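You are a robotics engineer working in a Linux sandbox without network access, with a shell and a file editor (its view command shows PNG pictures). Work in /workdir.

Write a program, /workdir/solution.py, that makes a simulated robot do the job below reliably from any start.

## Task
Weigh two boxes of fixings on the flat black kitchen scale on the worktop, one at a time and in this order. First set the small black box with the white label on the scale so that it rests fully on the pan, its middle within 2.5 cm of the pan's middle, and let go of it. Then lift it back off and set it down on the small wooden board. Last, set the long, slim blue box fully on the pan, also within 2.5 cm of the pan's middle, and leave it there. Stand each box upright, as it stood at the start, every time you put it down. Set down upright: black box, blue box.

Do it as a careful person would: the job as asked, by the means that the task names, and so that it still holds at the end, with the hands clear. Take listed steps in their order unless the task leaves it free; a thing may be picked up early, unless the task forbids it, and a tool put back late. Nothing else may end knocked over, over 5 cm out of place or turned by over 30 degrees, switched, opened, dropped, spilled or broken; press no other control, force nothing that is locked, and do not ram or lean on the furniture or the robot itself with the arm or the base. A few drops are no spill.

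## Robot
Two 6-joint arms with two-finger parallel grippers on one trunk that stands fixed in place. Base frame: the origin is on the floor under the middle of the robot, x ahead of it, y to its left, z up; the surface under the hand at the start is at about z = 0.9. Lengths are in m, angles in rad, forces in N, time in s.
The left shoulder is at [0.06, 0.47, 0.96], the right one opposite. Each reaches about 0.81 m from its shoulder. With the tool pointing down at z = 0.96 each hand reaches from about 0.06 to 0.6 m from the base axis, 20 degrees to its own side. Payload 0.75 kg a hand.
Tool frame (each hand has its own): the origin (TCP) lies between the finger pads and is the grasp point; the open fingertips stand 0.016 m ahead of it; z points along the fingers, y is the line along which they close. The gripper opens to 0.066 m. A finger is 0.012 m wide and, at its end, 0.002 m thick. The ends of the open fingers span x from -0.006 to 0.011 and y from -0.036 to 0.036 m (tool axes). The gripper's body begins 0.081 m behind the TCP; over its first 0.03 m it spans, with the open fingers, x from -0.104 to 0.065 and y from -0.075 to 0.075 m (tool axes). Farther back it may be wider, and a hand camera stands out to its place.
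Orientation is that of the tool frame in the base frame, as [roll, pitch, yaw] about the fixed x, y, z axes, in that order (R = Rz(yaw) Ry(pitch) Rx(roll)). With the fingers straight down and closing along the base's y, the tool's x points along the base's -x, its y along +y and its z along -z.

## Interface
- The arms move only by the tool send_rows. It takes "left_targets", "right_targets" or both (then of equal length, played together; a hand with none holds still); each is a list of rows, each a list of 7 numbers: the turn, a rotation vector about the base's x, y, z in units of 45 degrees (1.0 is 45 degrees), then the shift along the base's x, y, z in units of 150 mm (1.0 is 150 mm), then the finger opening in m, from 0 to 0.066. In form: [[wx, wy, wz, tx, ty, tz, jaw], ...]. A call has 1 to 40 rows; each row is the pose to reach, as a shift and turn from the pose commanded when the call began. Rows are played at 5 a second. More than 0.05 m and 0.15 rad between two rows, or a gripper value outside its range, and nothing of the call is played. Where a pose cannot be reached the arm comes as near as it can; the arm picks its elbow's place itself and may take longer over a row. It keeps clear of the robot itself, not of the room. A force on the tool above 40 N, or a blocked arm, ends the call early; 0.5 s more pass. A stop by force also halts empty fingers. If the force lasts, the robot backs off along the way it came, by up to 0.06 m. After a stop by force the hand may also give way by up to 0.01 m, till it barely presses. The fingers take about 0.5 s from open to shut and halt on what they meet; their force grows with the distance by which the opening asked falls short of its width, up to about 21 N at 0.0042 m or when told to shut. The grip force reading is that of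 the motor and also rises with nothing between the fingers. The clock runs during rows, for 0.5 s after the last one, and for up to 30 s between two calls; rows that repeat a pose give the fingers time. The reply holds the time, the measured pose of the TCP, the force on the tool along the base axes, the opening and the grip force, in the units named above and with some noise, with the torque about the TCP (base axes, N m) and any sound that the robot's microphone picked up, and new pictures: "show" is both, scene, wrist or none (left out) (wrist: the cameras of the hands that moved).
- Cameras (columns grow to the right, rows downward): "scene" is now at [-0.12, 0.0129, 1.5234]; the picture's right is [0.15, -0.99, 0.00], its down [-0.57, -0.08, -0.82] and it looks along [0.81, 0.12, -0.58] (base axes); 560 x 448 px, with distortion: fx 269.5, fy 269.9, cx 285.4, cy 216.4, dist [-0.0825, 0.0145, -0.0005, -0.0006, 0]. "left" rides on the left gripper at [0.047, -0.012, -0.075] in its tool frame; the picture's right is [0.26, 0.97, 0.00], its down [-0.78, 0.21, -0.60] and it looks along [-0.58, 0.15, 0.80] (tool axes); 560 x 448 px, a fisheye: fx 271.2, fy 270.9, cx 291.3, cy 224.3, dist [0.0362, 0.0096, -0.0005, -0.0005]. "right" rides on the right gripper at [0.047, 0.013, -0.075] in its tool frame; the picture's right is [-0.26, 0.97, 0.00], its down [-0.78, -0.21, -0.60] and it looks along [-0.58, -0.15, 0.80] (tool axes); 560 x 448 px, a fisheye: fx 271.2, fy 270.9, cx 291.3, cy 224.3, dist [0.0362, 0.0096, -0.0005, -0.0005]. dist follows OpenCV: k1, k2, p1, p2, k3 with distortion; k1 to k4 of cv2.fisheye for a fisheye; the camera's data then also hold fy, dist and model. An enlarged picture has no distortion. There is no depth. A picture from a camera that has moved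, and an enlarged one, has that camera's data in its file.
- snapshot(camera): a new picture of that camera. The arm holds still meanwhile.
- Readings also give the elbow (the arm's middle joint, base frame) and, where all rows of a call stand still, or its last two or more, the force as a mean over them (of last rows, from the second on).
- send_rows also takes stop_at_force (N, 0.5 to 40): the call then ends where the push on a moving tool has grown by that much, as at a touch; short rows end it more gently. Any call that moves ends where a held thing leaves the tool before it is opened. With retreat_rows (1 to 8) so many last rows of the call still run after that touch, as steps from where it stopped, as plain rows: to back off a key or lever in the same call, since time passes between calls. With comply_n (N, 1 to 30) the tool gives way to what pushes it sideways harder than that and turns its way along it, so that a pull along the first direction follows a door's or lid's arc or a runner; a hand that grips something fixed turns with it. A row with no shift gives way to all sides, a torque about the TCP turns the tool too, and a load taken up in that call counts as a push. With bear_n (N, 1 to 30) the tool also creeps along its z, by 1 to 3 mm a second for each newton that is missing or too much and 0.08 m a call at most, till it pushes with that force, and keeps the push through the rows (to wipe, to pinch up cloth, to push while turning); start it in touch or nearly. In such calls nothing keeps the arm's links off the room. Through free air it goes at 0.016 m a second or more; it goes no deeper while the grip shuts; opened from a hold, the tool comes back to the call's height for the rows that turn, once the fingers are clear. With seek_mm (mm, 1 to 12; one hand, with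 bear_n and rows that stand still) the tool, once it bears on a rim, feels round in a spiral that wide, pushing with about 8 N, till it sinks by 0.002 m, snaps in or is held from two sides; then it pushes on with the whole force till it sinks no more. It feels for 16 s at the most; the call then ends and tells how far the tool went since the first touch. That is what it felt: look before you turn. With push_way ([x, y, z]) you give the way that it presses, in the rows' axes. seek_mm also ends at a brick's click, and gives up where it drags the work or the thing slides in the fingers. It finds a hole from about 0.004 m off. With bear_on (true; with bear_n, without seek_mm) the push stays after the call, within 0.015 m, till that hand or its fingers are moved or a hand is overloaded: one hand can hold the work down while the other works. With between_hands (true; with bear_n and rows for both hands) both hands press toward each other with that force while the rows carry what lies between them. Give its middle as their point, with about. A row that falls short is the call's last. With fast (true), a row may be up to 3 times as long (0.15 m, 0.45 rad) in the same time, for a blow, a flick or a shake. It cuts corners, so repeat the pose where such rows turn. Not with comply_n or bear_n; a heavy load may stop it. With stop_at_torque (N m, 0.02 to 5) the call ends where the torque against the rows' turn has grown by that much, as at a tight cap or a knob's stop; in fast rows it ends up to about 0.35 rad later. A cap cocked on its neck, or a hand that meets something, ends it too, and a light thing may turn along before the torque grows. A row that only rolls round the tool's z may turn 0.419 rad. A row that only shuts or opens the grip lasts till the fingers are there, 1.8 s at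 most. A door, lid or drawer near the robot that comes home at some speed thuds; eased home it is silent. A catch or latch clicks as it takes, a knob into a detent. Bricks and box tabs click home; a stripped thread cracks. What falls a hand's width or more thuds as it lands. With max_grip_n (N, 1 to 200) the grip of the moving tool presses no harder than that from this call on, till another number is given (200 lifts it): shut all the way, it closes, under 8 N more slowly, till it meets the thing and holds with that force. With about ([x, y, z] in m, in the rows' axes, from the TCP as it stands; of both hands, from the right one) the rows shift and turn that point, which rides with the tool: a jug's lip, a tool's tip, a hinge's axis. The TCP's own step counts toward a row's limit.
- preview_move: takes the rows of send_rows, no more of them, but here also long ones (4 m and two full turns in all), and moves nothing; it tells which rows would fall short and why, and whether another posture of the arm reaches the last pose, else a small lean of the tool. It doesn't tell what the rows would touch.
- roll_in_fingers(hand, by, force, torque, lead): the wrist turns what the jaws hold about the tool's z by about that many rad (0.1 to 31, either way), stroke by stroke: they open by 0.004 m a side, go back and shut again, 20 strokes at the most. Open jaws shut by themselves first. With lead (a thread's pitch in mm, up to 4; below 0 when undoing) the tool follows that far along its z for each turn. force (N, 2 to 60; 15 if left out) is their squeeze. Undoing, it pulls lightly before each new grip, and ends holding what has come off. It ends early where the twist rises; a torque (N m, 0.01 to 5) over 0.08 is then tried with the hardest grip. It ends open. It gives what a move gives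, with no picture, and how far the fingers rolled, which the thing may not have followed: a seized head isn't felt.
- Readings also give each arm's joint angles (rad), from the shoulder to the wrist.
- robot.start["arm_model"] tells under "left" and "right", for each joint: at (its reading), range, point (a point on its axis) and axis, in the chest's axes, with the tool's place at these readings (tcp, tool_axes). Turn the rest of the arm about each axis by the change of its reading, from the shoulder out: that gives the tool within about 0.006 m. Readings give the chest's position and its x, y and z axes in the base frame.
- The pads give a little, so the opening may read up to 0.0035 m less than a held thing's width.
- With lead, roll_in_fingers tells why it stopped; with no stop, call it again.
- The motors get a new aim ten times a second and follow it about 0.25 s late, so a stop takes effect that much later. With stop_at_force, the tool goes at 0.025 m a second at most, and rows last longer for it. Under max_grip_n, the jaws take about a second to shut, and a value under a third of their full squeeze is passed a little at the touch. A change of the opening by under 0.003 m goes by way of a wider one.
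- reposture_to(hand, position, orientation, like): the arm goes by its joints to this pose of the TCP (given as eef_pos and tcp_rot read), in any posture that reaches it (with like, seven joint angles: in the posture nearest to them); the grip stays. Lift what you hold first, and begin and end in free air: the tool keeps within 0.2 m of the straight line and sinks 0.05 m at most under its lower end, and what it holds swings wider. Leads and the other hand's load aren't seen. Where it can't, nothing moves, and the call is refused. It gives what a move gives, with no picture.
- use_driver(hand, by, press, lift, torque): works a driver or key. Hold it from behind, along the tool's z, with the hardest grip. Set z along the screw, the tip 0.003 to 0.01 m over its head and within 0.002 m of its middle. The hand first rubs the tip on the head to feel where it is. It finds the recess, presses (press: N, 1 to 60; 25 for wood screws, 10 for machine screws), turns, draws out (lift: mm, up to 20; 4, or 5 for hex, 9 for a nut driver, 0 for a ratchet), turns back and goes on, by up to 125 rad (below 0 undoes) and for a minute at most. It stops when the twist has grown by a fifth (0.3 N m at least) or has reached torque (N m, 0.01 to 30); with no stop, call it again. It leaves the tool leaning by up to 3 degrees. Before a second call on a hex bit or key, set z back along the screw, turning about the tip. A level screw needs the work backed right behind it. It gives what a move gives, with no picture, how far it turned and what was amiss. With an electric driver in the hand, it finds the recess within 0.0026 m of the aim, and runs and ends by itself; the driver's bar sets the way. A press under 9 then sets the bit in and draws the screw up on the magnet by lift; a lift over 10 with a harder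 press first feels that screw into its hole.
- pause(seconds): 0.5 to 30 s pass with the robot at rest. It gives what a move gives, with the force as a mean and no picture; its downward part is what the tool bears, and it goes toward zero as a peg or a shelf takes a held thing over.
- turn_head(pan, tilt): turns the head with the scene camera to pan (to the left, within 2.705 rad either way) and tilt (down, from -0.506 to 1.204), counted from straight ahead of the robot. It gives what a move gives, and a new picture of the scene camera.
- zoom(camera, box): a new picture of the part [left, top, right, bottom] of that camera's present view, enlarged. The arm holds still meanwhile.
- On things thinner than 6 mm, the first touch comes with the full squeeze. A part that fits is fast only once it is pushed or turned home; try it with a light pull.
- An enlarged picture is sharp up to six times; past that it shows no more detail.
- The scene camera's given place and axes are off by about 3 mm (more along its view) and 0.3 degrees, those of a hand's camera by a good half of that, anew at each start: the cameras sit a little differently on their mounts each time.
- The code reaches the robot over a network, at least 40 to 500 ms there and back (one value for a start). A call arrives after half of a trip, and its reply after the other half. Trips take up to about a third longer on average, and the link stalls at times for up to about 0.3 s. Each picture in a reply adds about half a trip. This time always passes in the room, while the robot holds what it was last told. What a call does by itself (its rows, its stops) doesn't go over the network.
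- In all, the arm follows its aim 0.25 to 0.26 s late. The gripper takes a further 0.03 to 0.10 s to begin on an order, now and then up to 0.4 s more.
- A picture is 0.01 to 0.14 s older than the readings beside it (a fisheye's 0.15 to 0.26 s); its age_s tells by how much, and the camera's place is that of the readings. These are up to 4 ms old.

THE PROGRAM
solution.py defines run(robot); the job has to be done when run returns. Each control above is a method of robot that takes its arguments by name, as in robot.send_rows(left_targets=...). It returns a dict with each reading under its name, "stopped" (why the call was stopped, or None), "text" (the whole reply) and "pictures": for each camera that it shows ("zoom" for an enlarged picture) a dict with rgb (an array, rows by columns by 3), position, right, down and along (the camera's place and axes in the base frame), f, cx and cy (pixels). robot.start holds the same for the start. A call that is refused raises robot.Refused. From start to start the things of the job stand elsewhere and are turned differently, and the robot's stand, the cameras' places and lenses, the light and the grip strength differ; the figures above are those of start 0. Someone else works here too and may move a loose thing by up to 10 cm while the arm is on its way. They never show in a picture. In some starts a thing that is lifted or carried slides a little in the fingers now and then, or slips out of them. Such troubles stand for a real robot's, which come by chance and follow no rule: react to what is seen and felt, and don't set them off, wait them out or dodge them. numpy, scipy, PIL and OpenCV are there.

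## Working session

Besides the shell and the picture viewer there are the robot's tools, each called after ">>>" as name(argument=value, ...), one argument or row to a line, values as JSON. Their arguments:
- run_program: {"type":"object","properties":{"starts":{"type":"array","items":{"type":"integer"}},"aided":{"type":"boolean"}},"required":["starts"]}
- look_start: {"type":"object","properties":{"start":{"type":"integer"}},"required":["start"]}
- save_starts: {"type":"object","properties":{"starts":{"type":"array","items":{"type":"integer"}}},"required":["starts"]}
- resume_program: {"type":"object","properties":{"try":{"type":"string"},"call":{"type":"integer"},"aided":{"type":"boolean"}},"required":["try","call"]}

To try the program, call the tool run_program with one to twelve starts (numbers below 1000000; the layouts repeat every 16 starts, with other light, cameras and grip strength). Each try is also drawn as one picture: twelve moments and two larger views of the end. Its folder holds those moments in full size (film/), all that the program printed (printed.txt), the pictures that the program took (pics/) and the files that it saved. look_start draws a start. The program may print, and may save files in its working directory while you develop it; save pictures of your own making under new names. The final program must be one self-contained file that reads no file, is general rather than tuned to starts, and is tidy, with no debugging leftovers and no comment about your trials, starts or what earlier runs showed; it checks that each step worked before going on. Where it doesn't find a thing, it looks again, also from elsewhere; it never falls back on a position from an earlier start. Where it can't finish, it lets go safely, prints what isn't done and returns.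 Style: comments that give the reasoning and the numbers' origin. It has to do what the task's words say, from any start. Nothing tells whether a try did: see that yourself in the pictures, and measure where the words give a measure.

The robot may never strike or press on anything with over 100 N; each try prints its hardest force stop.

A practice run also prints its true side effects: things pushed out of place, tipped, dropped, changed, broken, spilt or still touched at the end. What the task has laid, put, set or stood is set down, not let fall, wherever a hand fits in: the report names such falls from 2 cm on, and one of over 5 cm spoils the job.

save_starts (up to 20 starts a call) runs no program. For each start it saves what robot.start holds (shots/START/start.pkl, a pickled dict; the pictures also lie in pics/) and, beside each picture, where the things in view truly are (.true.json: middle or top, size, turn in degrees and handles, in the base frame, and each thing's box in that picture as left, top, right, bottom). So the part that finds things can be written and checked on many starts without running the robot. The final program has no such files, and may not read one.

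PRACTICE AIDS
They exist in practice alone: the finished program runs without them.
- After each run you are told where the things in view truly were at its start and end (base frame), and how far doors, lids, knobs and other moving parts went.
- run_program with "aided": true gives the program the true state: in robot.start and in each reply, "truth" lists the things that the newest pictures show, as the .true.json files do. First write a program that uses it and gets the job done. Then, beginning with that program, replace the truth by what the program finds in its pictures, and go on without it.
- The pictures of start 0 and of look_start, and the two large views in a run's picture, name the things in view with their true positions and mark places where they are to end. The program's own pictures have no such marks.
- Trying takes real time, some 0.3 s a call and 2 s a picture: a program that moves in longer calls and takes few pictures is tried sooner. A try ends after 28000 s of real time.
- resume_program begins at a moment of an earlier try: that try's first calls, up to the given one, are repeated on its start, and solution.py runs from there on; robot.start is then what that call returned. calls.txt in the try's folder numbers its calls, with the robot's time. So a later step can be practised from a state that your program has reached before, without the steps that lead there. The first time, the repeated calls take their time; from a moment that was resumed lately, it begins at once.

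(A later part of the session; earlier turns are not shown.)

View /workdir/pics/s.png

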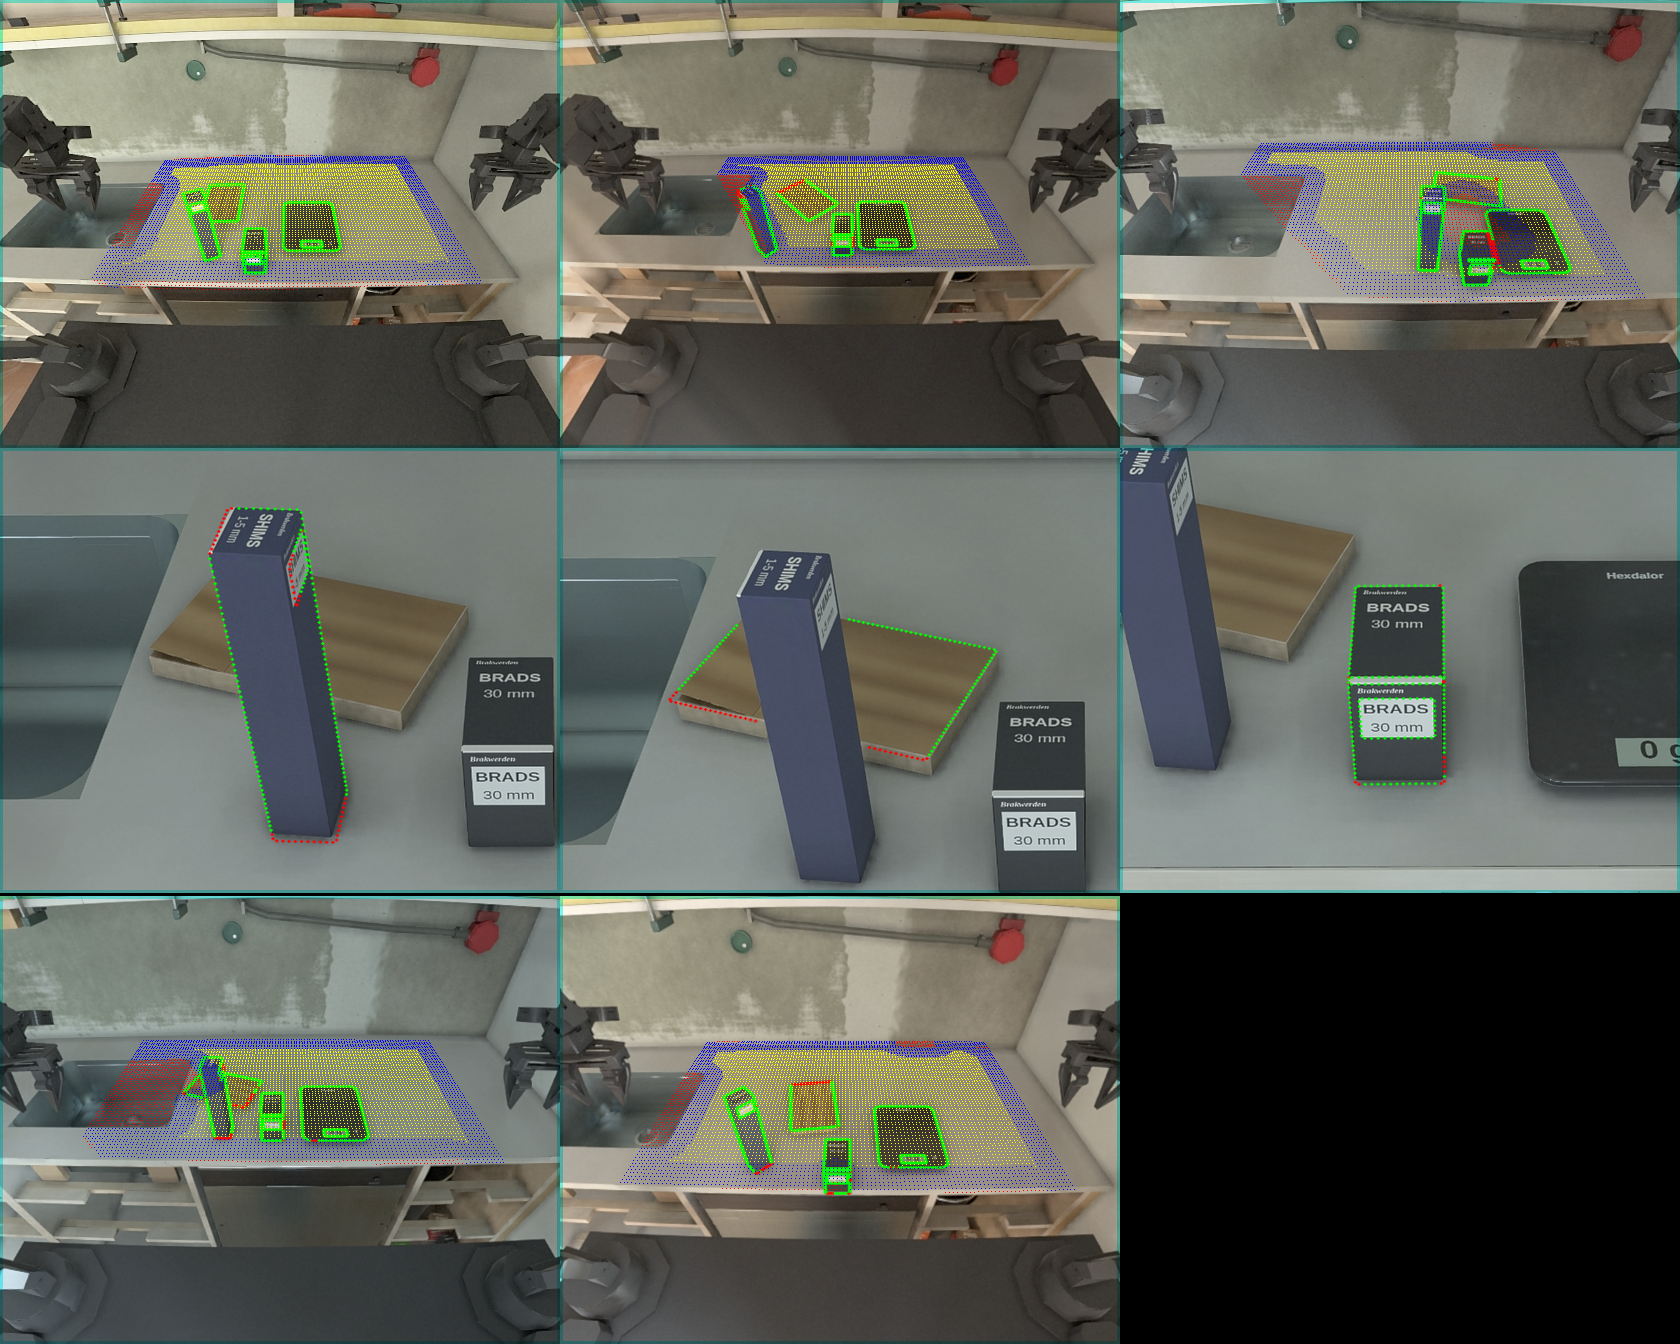

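```bash
cd /workdir; ls; ls dev; cat dev/p1_geo.py; cat dev/p2_vis.py
```

```text
dev
pics
runs
shots
solution.py
start0
tab.py
err.pkl
fingers_left.npy
fingers_right.npy
kin.py
ov.py
p1_geo.py
p2_vis.py
p3_find.py
sheet.py
t1.py
t2.py
t3.py
t4.py
t5.py
t6.py
t7.py
t8.py
t9.py
tk.py
vt.py
import itertools

import cv2
import numpy as np
from scipy import ndimage
from scipy.linalg import block_diag
from scipy.spatial.transform import Rotation

DEG = np.pi / 180
UP = np.array([0.0, 0.0, 1.0])
WORKTOP_Z = 0.9


# ---------------------------------------------------------------------------
# Poses are 4 x 4 matrices; most helpers also take stacks of them.
# A "twist" is a small change of pose: rotation vector, then shift, in base axes.
# ---------------------------------------------------------------------------

def turn(axis, angle):
    """Rotation matrices about the x (0), y (1) or z (2) axis."""
    angle = np.asarray(angle, float)
    i, j = (axis + 1) % 3, (axis + 2) % 3
    rot = np.zeros(angle.shape + (3, 3))
    rot[..., axis, axis] = 1
    rot[..., i, i] = rot[..., j, j] = np.cos(angle)
    rot[..., j, i] = np.sin(angle)
    rot[..., i, j] = -rot[..., j, i]
    return rot


def make_pose(rot, place):
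    rot, place = np.asarray(rot, float), np.asarray(place, float)
    pose = np.zeros(np.broadcast_shapes(rot.shape[:-2], place.shape[:-1]) + (4, 4))
    pose[..., :3, :3], pose[..., :3, 3], pose[..., 3, 3] = rot, place, 1
    return pose


def shifted(pose, by):
    return make_pose(pose[..., :3, :3], pose[..., :3, 3] + by)


def to_world(pose, points):
    return points @ np.swapaxes(pose[..., :3, :3], -1, -2) + pose[..., None, :3, 3]


def to_local(pose, points):
    return (points - pose[..., None, :3, 3]) @ pose[..., :3, :3]


def twisted(pose, twist):
    """The pose, turned about its own origin and shifted."""
    twist = np.asarray(twist, float)
    rot = Rotation.from_rotvec(twist[..., :3]).as_matrix()
    return make_pose(rot @ pose[..., :3, :3], pose[..., :3, 3] + twist[..., 3:])


def twist_between(start, end):
    rot = Rotation.from_matrix(end[..., :3, :3] @ np.swapaxes(start[..., :3, :3], -1, -2))
    return np.concatenate([rot.as_rotvec(), end[..., :3, 3] - start[..., :3, 3]], -1)


def length(vectors):
    return np.linalg.norm(vectors, axis=-1)


def unit(vectors):
    return vectors / (length(vectors)[..., None] + 1e-12)


def spread(tilt_deg, yaw_deg, across, height):
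    """Standard deviations of a twist, as a matrix that scales unit noise."""
    return np.diag([tilt_deg * DEG, tilt_deg * DEG, yaw_deg * DEG, across, across, height])


# ---------------------------------------------------------------------------
# What the things look like. Sizes and marks were measured on enlarged pictures.
# ---------------------------------------------------------------------------

# Colours are handled as (lightness, blueness) of the logarithm of RGB, so that
# differences do not depend on a camera's brightness or colour cast. Each of these
# weights makes the step from a thing's surroundings into the thing about +0.8.
DARK, BLUE, WOOD, BRIGHT = (-1.0, 0.0), (-0.4, 1.5), (0.0, -2.0), (0.8, 0.0)
CHANNELS = np.array([[1 / 3, -0.5], [1 / 3, -0.5], [1 / 3, 1.0]], np.float32)

# An edge sample: its place, the piece of edge that it stands for, the normals of the
# two faces that meet there, and its contrast. The border of a flat patch such as a
# label has its outward direction in place of the second normal.
EDGE = np.dtype([("at", float, 3), ("step", float, 3), ("face", float, 3),
                 ("side", float, 3), ("flat", bool), ("contrast", float, 2)])


def edge(start, end, face, side, contrast, flat=False, spacing=0.004):
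    start, end = np.asarray(start, float), np.asarray(end, float)
    count = max(1, round(length(end - start) / spacing))
    samples = np.zeros(count, EDGE)
    samples["step"] = (end - start) / count
    samples["at"] = start + samples["step"] * (np.arange(count)[:, None] + 0.5)
    samples["face"], samples["side"] = face, side
    samples["flat"], samples["contrast"] = flat, contrast
    return samples


def block_edges(size, contrast):
    half, axes, edges = np.array(size) / 2, np.eye(3), []
    for k, a, b in itertools.product(range(3), (-1, 1), (-1, 1)):
        face, side = a * axes[k - 1], b * axes[k - 2]
        edges.append(edge((face + side - axes[k]) * half, (face + side + axes[k]) * half,
                          face, side, contrast))
    return edges


def patch_edges(middle, face, width, height, contrast):
    """The border of a rectangle on a face; its width lies along the thing's x."""
    across = np.array([width / 2, 0, 0])
    upward = np.cross(face, [1, 0, 0]) * height / 2
    return [edge(middle + out - along, middle + out + along, face, unit(out), contrast, True)
            for out, along in ((across, upward), (-across, upward),
                               (upward, across), (-upward, across))]


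def plate_edges(size, radius):
    """The rim of the scale's round-cornered glass plate. The housing under it is set
    back, and hides behind the near rim only when seen from steeper than about 35 degrees."""
    half, rim = np.array(size) / 2, []
    for quarter, part in itertools.product(range(4), np.linspace(0, 1, 4)):
        corner = np.sign(turn(2, (quarter + 0.5) * np.pi / 2)[:, 0]) * (half - radius)
        rim.append(corner + radius * turn(2, (quarter + part) * np.pi / 2)[:, 0]
                   + UP * (half[2] - 0.001))
    return [edge(a, b, UP, 0.6 * unit(np.cross(b - a, UP)) - 0.8 * UP, DARK, spacing=0.006)
            for a, b in zip(rim, rim[1:] + rim[:1])]


class Thing:
    """A block with its origin in its middle and its z up when it stands as it should."""

    def __init__(self, name, size, colour, edges):
        self.name = name
        self.half = np.array(size) / 2
        self.colour = np.array(colour)      # lightness and blueness beside the worktop's
        self.edges = np.concatenate(edges)
        self.corners = np.array(list(itertools.product((-1, 1), repeat=3))) * self.half

    def lowest(self, pose):
        return to_world(pose, self.corners)[..., 2].min(-1)

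    def distance(self, pose, points):
        beyond = np.abs(to_local(pose, points)) - self.half
        return length(np.maximum(beyond, 0)) + np.minimum(beyond.max(-1), 0)

    def hides(self, pose, eye, points, margin=0.002):
        """Which of the points lie behind this thing, seen from the eye?"""
        origin = to_local(pose, eye[None])[0]
        ray = to_local(pose, points) - origin + 1e-12
        half = self.half + [margin, margin, 0]
        one, other = (-half - origin) / ray, (half - origin) / ray
        enters, leaves = np.minimum(one, other).max(-1), np.maximum(one, other).min(-1)
        return (enters < leaves) & (leaves > 0) & (enters < 1 - 0.005 / length(ray))


def labelled_box(name, size, colour, contrast, more=()):
    """Both boxes bear a white label on their y faces: 0.8 by 0.6 of the box's width,
    beginning 0.2 of that width under the top."""
    width, depth, height = size
    edges = block_edges(size, contrast) + list(more)
    for face in (np.array([0, -1, 0]), np.array([0, 1, 0])):
        middle = face * depth / 2 + UP * (height - width) / 2
        edges += patch_edges(middle, face, 0.8 * width, 0.6 * width, BRIGHT)
    return Thing(name, size, colour, edges)


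WHITE_LIP = patch_edges(np.array([0, -0.042, 0.0432]), UP, 0.055, 0.006, BRIGHT)
BLACK_BOX = labelled_box("black box", (0.055, 0.090, 0.085), (-1.05, 0.08), DARK, WHITE_LIP)
BLUE_BOX = labelled_box("blue box", (0.045, 0.040, 0.220), (-0.55, 0.44), BLUE)
SCALE = Thing("scale", (0.170, 0.220, 0.018), (-1.15, 0.02),
              plate_edges((0.170, 0.220, 0.018), 0.02)
              + patch_edges(np.array([0, -0.085, 0.009]), UP, 0.060, 0.024, BRIGHT))
BOARD = Thing("board", (0.200, 0.130, 0.018), (-0.43, -0.47),
              patch_edges(0.009 * UP, UP, 0.200, 0.130, WOOD))
THINGS = (BLUE_BOX, SCALE, BOARD, BLACK_BOX)


def finger_edges():
    """The outline of the fully open fingers as the hand's camera sees it (tool axes),
    triangulated from the two hands' mirrored cameras."""
    edges = []
    for sign in (-1, 1):
        heel, tip, toe, root = np.array([[0.0217, 0.0519, -0.0404], [0.0088, 0.0332, 0.0137],
                                         [0.0, 0.0326, 0.0129], [-0.0256, 0.0399, -0.0529]]) * [1, sign, 1]
        face = [0.3, -sign, -0.3]
        edges += [edge(heel, tip, face, [1, 0, 0.3], DARK, True, 0.002),
                  edge(tip, toe, face, [0, 0, 1], DARK, True, 0.002),
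                  edge(toe, root, face, [-1, 0, 0.3], DARK, True, 0.002)]
    return edges


FINGERS = Thing("fingers", (0, 0, 0), (0, 0), finger_edges())


# ---------------------------------------------------------------------------
# Pictures, and fitting the things' edges to them
# ---------------------------------------------------------------------------

def camera_pose(picture):
    axes = np.array([picture["right"], picture["down"], picture["along"]]).T
    return make_pose(Rotation.from_matrix(axes).as_matrix(), picture["position"])


class View:
    """A picture with its camera, and a mask of the parts that the robot covers."""

    def __init__(self, picture, pose=None):
        self.picture = picture
        self.pose = camera_pose(picture) if pose is None else pose
        self.rgb = cv2.GaussianBlur(np.asarray(picture["rgb"], np.float32), (0, 0), 0.7) + 5
        self.covered = np.ones(self.rgb.shape[:2], np.uint8)
        self.covered[3:-3, 3:-3] = 0
        if picture.get("model") == "fisheye":       # black beyond 64 degrees off the axis
            rows, columns = np.indices(self.covered.shape)
            off_axis = np.hypot(columns - picture["cx"], rows - picture["cy"])
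            self.covered[off_axis > 1.12 * picture["f"]] = 1

    def project(self, points):
        picture = self.picture
        x, y, z = np.moveaxis((points - self.pose[:3, 3]) @ self.pose[:3, :3], -1, 0)
        k = picture.get("dist")
        if picture.get("model") == "fisheye":
            radius = np.hypot(x, y) + 1e-12
            angle = np.minimum(np.arctan2(radius, z), 1.9)
            gain = angle * np.polyval([k[3], k[2], k[1], k[0], 1], angle ** 2) / radius
            x, y = x * gain, y * gain
        else:
            x, y = x / np.maximum(z, 0.02), y / np.maximum(z, 0.02)
            if k is not None:
                r2 = np.minimum(x * x + y * y, 4)
                gain = np.polyval([k[4], k[1], k[0], 1], r2) + 2 * (k[2] * y + k[3] * x)
                x, y = x * gain + k[3] * r2, y * gain + k[2] * r2
        return np.stack([picture["f"] * x + picture["cx"],
                         picture.get("fy", picture["f"]) * y + picture["cy"]], -1)

    @staticmethod
    def read(image, pixels):
        columns = np.clip(pixels[..., 0] + 0.5, 0, image.shape[1] - 1).astype(int)
        rows = np.clip(pixels[..., 1] + 0.5, 0, image.shape[0] - 1).astype(int)
        return image[rows, columns]

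    def tones(self, blur):
        return np.log(cv2.GaussianBlur(self.rgb, (0, 0), blur)) @ CHANNELS

    def cover_outline(self, points, margin_px):
        """Mask what lies within a closed line through the points."""
        line = np.linspace(points, np.roll(points, -1, 0), 8, axis=1).reshape(-1, 3)
        pixels = np.round(self.project(line)).astype(np.int32)
        cv2.fillPoly(self.covered, [pixels], 1)
        cv2.polylines(self.covered, [pixels], True, 1, 2 * margin_px)

    def cover_balls(self, middles, radii):
        depth = np.maximum(to_local(self.pose, middles)[:, 2], 0.05)
        sizes = self.picture["f"] * radii * length(middles - self.pose[:3, 3]) / depth ** 2
        for pixel, size in zip(np.clip(self.project(middles), -9999, 9999), sizes):
            cv2.circle(self.covered, (round(pixel[0]), round(pixel[1])), round(size), 1, -1)

    def outline(self, thing, pose, others, edges=None):
        """For each edge sample of a thing (at one pose or many): its place, pixel, outward
        direction and length in the picture, whether it belongs to the outline or to a
        patch that faces the camera, and whether nothing hides it then."""
        edges = thing.edges if edges is None else edges
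        eye = self.pose[:3, 3]
        toward = unit(to_local(pose, eye[None]) - edges["at"])
        face, side = (toward * edges["face"]).sum(-1), (toward * edges["side"]).sum(-1)
        shown = np.where(edges["flat"], face > 0.2, face * side < 0)
        outward = edges["side"] + edges["face"] * ~edges["flat"][:, None]
        points = to_world(pose, edges["at"])
        pixels = self.project(points)
        along = 10 * (self.project(to_world(pose, edges["at"] + 0.1 * edges["step"])) - pixels)
        out = self.project(to_world(pose, edges["at"] + 0.0005 * outward)) - pixels
        normal = unit(along[..., ::-1] * [1, -1])
        normal *= np.sign((normal * out).sum(-1))[..., None]
        seen = shown & (self.read(self.covered, pixels) == 0)
        for other, where in others.items():
            if other is not thing:
                seen &= ~other.hides(where, eye, points)
                if length(other.colour - thing.colour) < 0.3:   # black on black has no outline
                    seen &= edges["flat"] | ~other.hides(where, eye, eye + 9 * (points - eye))
        return points, pixels, normal, length(along), shown, seen

    def step_across(self, tones, pixels, normal, contrast, gap):
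        """How far (0 to 1) the picture shows the expected step at these samples."""
        step = self.read(tones, pixels - gap * normal) - self.read(tones, pixels + gap * normal)
        return np.clip((step * contrast).sum(-1) / 0.6, -0.3, 1)

    def nearest_edges(self, pixels, normal, contrast, reach):
        """Distance (px, outward) from each sample to its edge, and whether there is one."""
        offsets = np.arange(-reach - 2, reach + 2.1, 0.5)
        grid = (pixels[:, None] + offsets[:, None] * normal[:, None]).astype(np.float32)
        profile = cv2.remap(self.rgb, grid, None, cv2.INTER_LINEAR, borderMode=cv2.BORDER_REPLICATE)
        tone = ((profile / profile.mean(1, keepdims=True)) @ CHANNELS * contrast[:, None]).sum(-1)
        step = tone[:, :-6] + tone[:, 1:-5] - tone[:, 5:-1] - tone[:, 6:]
        offsets = offsets[3:-3]
        before, here, after = step[:, :-2], step[:, 1:-1], step[:, 2:]
        peaks = np.where((here >= before) & (here > after), here, 0)
        peaks[self.read(self.covered, grid[:, 4:-4]) > 0] = 0
        best = (np.minimum(peaks, 1) * (1 - 0.4 * np.abs(offsets[1:-1]) / reach)).argmax(1)
        before, here, after, peak = (a[np.arange(len(best)), best] for a in (before, here, after, peaks))
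        between = np.clip(0.25 * (after - before) / (2 * here - before - after + 1e-9), -0.25, 0.25)
        return offsets[1:-1][best] + between, peak > 0.3


class Fit:
    """Moves the camera and the things, each within its given spread, until the things'
    edges lie on edges in the picture. The camera turns about the pivot.

    poses: the things' poses afterwards.  twist, cov: the camera's change and its covariance.
    found, seen: for each thing, the pixels of edge that were matched and that were in view.
    """

    def __init__(self, view, poses, spreads, camera_spread=None, pivot=None):
        self.view, self.things = view, list(spreads)
        self.first_poses, self.poses = poses, dict(poses)
        self.pivot = view.pose if pivot is None else pivot
        self.mount = np.linalg.inv(self.pivot) @ view.pose
        self.scale = block_diag(np.zeros((6, 6)) if camera_spread is None else camera_spread,
                                *spreads.values())
        self.tones = {}
        results = [self.settle(guess) for guess in self.guesses()]
        self.score, state, information, self.found, self.seen = max(results, key=lambda r: r[0])
        self.strain = length(state)         # how many standard deviations it all moved
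        self.twist = self.apply(state)[0]
        self.cov = (self.scale @ np.linalg.solve(information, self.scale.T))[:6, :6]

    def share(self, thing):
        return self.found[thing] / max(self.seen[thing], 1)

    def merit(self, thing):
        """For choosing among fits: matched edge counts for, missing edge against."""
        return self.score - (self.seen[thing] - self.found[thing])

    def apply(self, state):
        twists = (self.scale @ state).reshape(-1, 6)
        self.view.pose = twisted(self.pivot, twists[0]) @ self.mount
        for thing, twist in zip(self.things, twists[1:]):
            self.poses[thing] = twisted(self.first_poses[thing], twist)
        return twists

    def samples(self, state):
        """The visible edge samples, and how their pixels move with the state."""
        pivot = self.pivot[:3, 3] + self.apply(state)[0, 3:]
        parts = []
        for index, thing in enumerate(self.things):
            *columns, _, seen = self.view.outline(thing, self.poses[thing], self.poses)
            points, pixels, normal, size = (column[seen] for column in columns)
            shift = (self.view.project(points[:, None] + 1e-5 * np.eye(3)) - pixels[:, None]) / 1e-5
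            shift = np.swapaxes(shift, 1, 2)
            slope = np.zeros((len(points), 2, len(state)))
            for block, sign, origin in ((0, -1, pivot), (index + 1, 1, self.poses[thing][:3, 3])):
                spin = np.cross((points - origin)[:, None], shift)
                slope[..., 6 * block:6 * block + 6] = sign * np.concatenate([spin, shift], -1)
            parts.append((pixels, normal, np.minimum(size, 8), thing.edges["contrast"][seen],
                          slope @ self.scale, np.full(len(points), index)))
        return [np.concatenate(column) for column in zip(*parts)]

    def guesses(self):
        """No change, and the best of some thousand random ones: the true edges may be
        too far off (30 px for a hand's camera) to be followed from where they are expected."""
        zero = np.zeros(len(self.scale))
        pixels, normal, size, contrast, slope, _ = self.samples(zero)
        if len(pixels) == 0:
            return [zero]
        pick = slice(None, None, len(pixels) // 150 + 1)
        pixels, normal, size, contrast, slope = (a[pick] for a in (pixels, normal, size, contrast, slope))
        gap = np.clip(np.median(length(length(slope))) / 4, 1.5, 5)
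        tones = self.view.tones(gap / 2)
        random = np.random.default_rng(0)
        best = zero[None]
        for width, count in ((1.2, 3000), (0.4, 1000), (0.15, 1000)):
            states = best[random.integers(len(best), size=count)]
            states = np.vstack([best, states + width * random.standard_normal(states.shape)])
            moved = pixels + (states @ slope.reshape(-1, len(zero)).T).reshape(len(states), -1, 2)
            step = self.view.step_across(tones, moved, normal, contrast, gap)
            step[self.view.read(self.view.covered, moved) > 0] = 0.2
            best = states[np.argsort(-(step @ size))[:20]]
        return [zero, best[0], best[5], best[19]]

    def settle(self, state):
        """Robust least squares, with an ever shorter search for each sample's edge."""
        information = np.eye(len(state))
        for reach in (7, 5, 3, 2.5, 2.5):
            pixels, normal, size, contrast, slope, owner = self.samples(state)
            if len(pixels) == 0:
                nothing = dict.fromkeys(self.things, 0)
                return -np.inf, state, information, nothing, nothing
            miss, has_edge = self.view.nearest_edges(pixels, normal, contrast, reach)
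            slope = (slope * normal[..., None]).sum(1)
            change = np.zeros(len(state))
            for _ in range(4):
                # Every 8 px of edge count as one measurement that is good to 0.7 px.
                weight = has_edge * size / 8 / 0.7 ** 2 / (1 + ((miss - slope @ change) / (0.5 * reach)) ** 2) ** 2
                information = np.eye(len(state)) + slope.T @ (weight[:, None] * slope)
                change = np.linalg.solve(information, slope.T @ (weight * miss) - state)
            state = state + change
        miss = np.abs(miss - slope @ change)
        matched = size * has_edge * (miss < 1.5)
        self.debug = (pixels, matched > 0)
        found = {thing: matched[owner == k].sum() for k, thing in enumerate(self.things)}
        seen = {thing: size[owner == k].sum() for k, thing in enumerate(self.things)}
        return matched @ (1 - miss / 3) - 2 * state @ state, state, information, found, seen
```

```bash
cd /workdir; cat dev/p3_find.py; cat dev/kin.py; cat dev/vt.py; cat dev/tk.py; cat dev/t9.py
```

```text
# ---------------------------------------------------------------------------
# The worktop, and finding a thing anywhere on it
# ---------------------------------------------------------------------------

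CELL = 0.01
GRID = np.stack(np.meshgrid(np.arange(0.15, 0.95, CELL), np.arange(-0.55, 0.551, CELL),
                            WORKTOP_Z, indexing="ij"), -1)[:, :, 0]


class Worktop:
    """Which cells of GRID are worktop, told by its even grey in a wide picture."""

    def __init__(self, view):
        pixels = view.project(GRID)
        colours = np.log(view.read(cv2.GaussianBlur(view.rgb, (0, 0), 1), pixels))
        self.eye = view.pose[:3, 3]
        self.unseen = view.read(view.covered, pixels) > 0
        ahead = (np.abs(GRID[..., :2] - [0.6, 0]) < [0.2, 0.4]).all(-1) & ~self.unseen
        off = colours - np.median(colours[ahead], 0)
        plain = (np.abs(off.mean(-1)) < 0.3) & (np.ptp(off, axis=-1) < 0.12)
        plain = ndimage.binary_opening(plain & ~self.unseen, np.ones((4, 4)))
        labels, _ = ndimage.label(plain)
        self.bare = labels == np.bincount(labels[plain], minlength=2).argmax()
        hull = cv2.convexHull(np.argwhere(self.bare)[:, ::-1].astype(np.int32))
        self.span = cv2.fillConvexPoly(np.zeros(plain.shape, np.uint8), hull, 1) > 0
        self.margin = np.zeros(plain.shape)

    def complete(self, poses):
        """Cells under, close by (in shadow) or behind a thing are like the nearest seen one."""
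        unknown = self.unseen.copy()
        for thing, pose in poses.items():
            unknown |= (thing.distance(pose, GRID) < 0.04) | thing.hides(pose, self.eye, GRID, 0.03)
        nearest = ndimage.distance_transform_edt(unknown & self.span & ~self.bare,
                                                 return_distances=False, return_indices=True)
        self.margin = CELL * ndimage.distance_transform_edt(np.pad(self.bare[tuple(nearest)], 1))[1:-1, 1:-1]

    def room(self, points):
        """How far the points are from the worktop's edges and from the sink."""
        return View.read(self.margin, ((points[..., :2] - GRID[0, 0, :2]) / CELL)[..., ::-1])


def rest_on_support(thing, pose, poses):
    """The pose, moved up or down onto what lies under its middle."""
    ground = np.full(pose.shape[:-2], WORKTOP_Z)
    for plate in (SCALE, BOARD):
        if plate in poses and thing not in (SCALE, BOARD):
            local = to_local(poses[plate], pose[..., None, :3, 3])[..., 0, :2]
            ground = np.where((np.abs(local) < plate.half[:2]).all(-1),
                              WORKTOP_Z + 2 * plate.half[2], ground)
    return shifted(pose, (ground - thing.lowest(pose))[..., None] * UP)


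def attitudes(fallen):
    """The ways in which a block may stand, or lie, at every 10 degrees."""
    sides = [np.eye(3)]
    if fallen:
        sides = [turn(axis, angle * DEG) for axis, angle in ((0, 90), (0, -90), (1, 90), (1, -90), (0, 180))]
    return [turn(2, yaw * DEG) @ side for side in sides for yaw in range(0, 360, 10)]


def search(view, thing, poses, worktop, grey, fallen=False):
    """The best fit of a thing that rests anywhere in view, or None. Every place that shows
    its colour is tried in every attitude; the best few by their edges are then refined."""
    gap = 0.008 * view.picture["f"]         # px; half a cell and half a step of turn
    tones = view.tones(gap / 2.5)
    alike = np.exp(-(((tones - grey - thing.colour) / [0.5, 0.22]) ** 2).sum(-1))
    nearby = cv2.blur(alike, (round(7 * gap),) * 2)
    edges = thing.edges[::len(thing.edges) // 70]
    tried, scores = [], []
    for attitude in attitudes(fallen):
        where = rest_on_support(thing, make_pose(attitude, GRID[worktop.span]), poses)
        middle = view.project(where[:, :3, 3])
        inside = ((middle > 0) & (middle < view.covered.shape[::-1])).all(-1)
        where = where[inside & ((view.read(nearby, middle) > 0.15) | (view.read(view.covered, middle) > 0))]
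        _, pixels, normal, size, shown, seen = view.outline(thing, where, poses, edges)
        step = view.step_across(tones, pixels, normal, edges["contrast"], gap)
        # The thing's own colour is inside its outline, and outside a bright mark.
        own_side = np.where(edges["contrast"][:, :1] > 0, gap, -gap)
        step = np.minimum(step, 2 * view.read(alike, pixels + own_side * normal))
        tried.append(where)
        scores.append(((step - 0.25) * size * seen).sum(-1) / np.sqrt((size * shown).sum(-1)))
    tried, scores = np.concatenate(tried), np.concatenate(scores)
    fits = []
    while len(fits) < 6 and len(scores):
        best = tried[scores.argmax()]
        fits.append(Fit(view, {**poses, thing: best}, {thing: spread(0, 6, 0.007, 0)}))
        apart = twist_between(best, tried)
        keep = (length(apart[:, :3]) > 25 * DEG) | (length(apart[:, 3:]) > 0.025)
        tried, scores = tried[keep], scores[keep]
    return max(fits, key=lambda fit: fit.merit(thing), default=None)


import numpy as np, pickle
from scipy.spatial.transform import Rotation as Rot
UP,FORE,HAND,CR=0.3059,0.300,0.1997,0.1974
C=np.array([[0,0,1.],[0,1,0],[-1,0,0]])
SH={'left':np.array([.06,.47,.96]),'right':np.array([.06,-.47,.96])}
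def rot(ax,a):
    a=np.asarray(a,float); c,s=np.cos(a),np.sin(a); R=np.zeros(a.shape+(3,3)); i,j=(ax+1)%3,(ax+2)%3
    R[...,ax,ax]=1;R[...,i,i]=c;R[...,j,j]=c;R[...,i,j]=-s;R[...,j,i]=s; return R
def fk(h,q):
    q=np.asarray(q); A=rot(2,q[...,0]); U=A@rot(1,q[...,1]+CR-np.pi/2); F=A@rot(1,q[...,1]+q[...,2]-np.pi/2)
    R=F@rot(0,q[...,3])@rot(1,q[...,4])@rot(0,q[...,5])@C
    return SH[h]+UP*U[...,0]+FORE*F[...,0]+HAND*R[...,2],R
def ik(h,p,R):
    w=p-HAND*R[...,2]-SH[h]; q1=np.arctan2(w[...,1],w[...,0]); r=np.hypot(w[...,0],w[...,1]); D=np.hypot(r,w[...,2]); e=np.arctan2(w[...,2],r)
    a=np.arccos((UP**2+D*D-FORE**2)/(2*UP*D)); b=np.arccos((FORE**2+D*D-UP**2)/(2*FORE*D))
    q2=np.pi/2-e-a-CR; q3=a+b+CR
    M=np.swapaxes(rot(2,q1)@rot(1,b-e),-1,-2)@R@C.T
    return np.stack([q1,q2,q3,np.arctan2(M[...,1,0],-M[...,2,0]),np.arccos(M[...,0,0]),np.arctan2(M[...,0,1],M[...,0,2])],-1)
def joints(h,r):
    q=np.delete(r[h+'_joint angles'],2)
    return q*([-1,1,1,-1,1,-1] if h=='left' else 1)
def pose(h,r): return np.array(r[h+'_eef_pos']),Rot.from_euler('xyz',r[h+'_tcp_rot']).as_matrix()
def aim(az,pitch): return rot(2,az)@rot(1,np.pi/2-pitch)@C
import tk,pickle,time
from PIL import Image
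exec(open('/workdir/dev/p1_geo.py').read()); exec(open('/workdir/dev/p2_vis.py').read())
np.set_printoptions(precision=2,suppress=True,linewidth=220)
TN={'brad box':BLACK_BOX,'shim box':BLUE_BOX,'kitchen scale':SCALE,'veneered panel':BOARD}
def tposes(s):
    th=tk.truth(s%16); return {v:make_pose(turn(2,th[k]['yaw']*DEG),[*th[k]['centre'][:2],.9+v.half[2]]) for k,v in TN.items()}
def rpose(h,r): return make_pose(Rotation.from_euler('xyz',r[h+'_tcp_rot']).as_matrix(),r[h+'_eef_pos'])
U=np.array([1/DEG]*3+[1000]*3)
def show(view,poses,things=None):
    im=(255*(np.asarray(view.picture['rgb'])/255.)**.7).astype(np.uint8); im[view.covered>0,0]//=2
    for t in things or poses:
        _,px,n,_,_,seen=view.outline(t,poses[t],poses)
        if not seen.any(): continue
        m,ok=view.nearest_edges(px[seen],n[seen],t.edges['contrast'][seen],2.5)
        for p,g in zip(px[seen],ok&(abs(m)<1.5)): cv2.circle(im,tuple(np.round(p*16).astype(int)),14,(0,255,0) if g else (255,0,0),-1,cv2.LINE_AA,4)
    return im
def sheet(ims,name='s.png',n=3):
    out=np.zeros((448*((len(ims)+n-1)//n),560*n,3),np.uint8)
    for i,im in enumerate(ims):
        im=im[:448,:560]; out[(i//n)*448:(i//n)*448+im.shape[0],(i%n)*560:(i%n)*560+im.shape[1]]=im
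    Image.fromarray(out).save('/workdir/pics/'+name)
def cover_fingers(view,tool):
    for sg in(-1,1):
        view.cover_outline(to_world(tool,np.array([[.03,.06,-.06],[0.0217, 0.0519, -0.0404], [0.0088, 0.0332, 0.0137],[0.0, 0.0326, 0.0129], [-0.0256, 0.0399, -0.0529],[-.03,.04,-.1],[.03,.08,-.1]])*[1,sg,1]),5)
    view.cover_outline(to_world(tool,np.array([[0,-.07,-.071],[0,.07,-.071],[0,.07,-.1],[0,-.07,-.1]])),5)
import json,pickle,numpy as np,cv2
from scipy.spatial.transform import Rotation as Rot
from PIL import Image
def truth(s):
    th={}
    for c in ('scene','left','right'):
        for t in json.load(open(f'/workdir/shots/{s}/pics/000_{c}.true.json'))['things']: th[t['name']]=t
    return th
def start(s): return pickle.load(open(f'/workdir/shots/{s}/start.pkl','rb'))
def project(p,X):
    R=np.array([p['right'],p['down'],p['along']]); c=(np.asarray(X)-p['position'])@R.T
    d=p.get('dist'); m=p.get('model')
    if m=='fisheye':
        r=np.hypot(c[...,0],c[...,1])+1e-12; t=np.arctan2(r,c[...,2]); t2=t*t
        k=t*(1+t2*(d[0]+t2*(d[1]+t2*(d[2]+t2*d[3]))))/r
        x,y=c[...,0]*k,c[...,1]*k
    else:
        x,y=c[...,0]/c[...,2],c[...,1]/c[...,2]
        if d is not None:
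            r2=x*x+y*y;k=1+r2*(d[0]+r2*(d[1]+r2*d[4]))
            x,y=x*k+2*d[2]*x*y+d[3]*(r2+2*x*x),y*k+d[2]*(r2+2*y*y)+2*d[3]*x*y
    return np.stack([p['f']*x+p['cx'],p.get('fy',p['f'])*y+p['cy']],-1)
def corners(c,size,yaw):
    s=np.array([[i,j,k] for i in(-1,1) for j in(-1,1) for k in(-1,1)])*np.array(size)/2
    return Rot.from_euler('z',yaw,degrees=True).apply(s)+c
EDGES=[(a,b) for a in range(8) for b in range(a+1,8) if bin(a^b).count('1')==1]
def draw(im,p,t,sc=1,col=(0,255,0)):
    C=corners(t['centre'],t['size'],t['yaw'])
    for a,b in EDGES:
        u=(project(p,np.linspace(C[a],C[b],10))+.5)*sc-.5
        cv2.polylines(im,[np.round(u*16).astype(np.int32)],False,col,1,cv2.LINE_AA,4)
NAMES=['brad box','shim box','kitchen scale','veneered panel']
from vt import *
exec(open('p3_find.py').read())
ims=[]
for s in range(8):
    log=dict(pickle.load(open(f'../runs/005_start{s}/log.pkl','rb'))); P=tposes(s)
    v=View(log['wide']['pictures']['scene']); w=Worktop(v); grey=np.median(v.read(v.tones(1),v.project(GRID[w.bare])),0)
    poses={}
    for t in THINGS:
        t0=time.time(); f=search(v,t,poses,w,grey); poses[t]=f.poses[t]
        o=[s,t.name,(twist_between(P[t],poses[t])*U)[2:5],round(f.share(t),2),round(f.found[t]),round(time.time()-t0,1)]
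        n=[k for k in TN if TN[k] is t][0]
        if n in log:
            z=View(log[n]['pictures']['zoom']); f=Fit(z,poses,{t:spread(0,4,.004,0)}); poses[t]=f.poses[t]
            o+=[(twist_between(P[t],poses[t])*U)[2:5],round(f.share(t),2),round(f.found[t])]
            if s==6: ims.append(show(z,poses,[t]))
        print(*o)
    w.complete(poses)
    if s in(1,4,6,7,2):
        im=show(v,poses)
        for p,m,b in zip(v.project(GRID).reshape(-1,2),w.margin.ravel(),w.span.ravel()):
            if b: cv2.circle(im,tuple(p.round().astype(int)),0,(255,255,0) if m>.07 else (0,0,255) if m>0 else (255,0,0),-1)
        ims.append(im)
sheet(ims)
```

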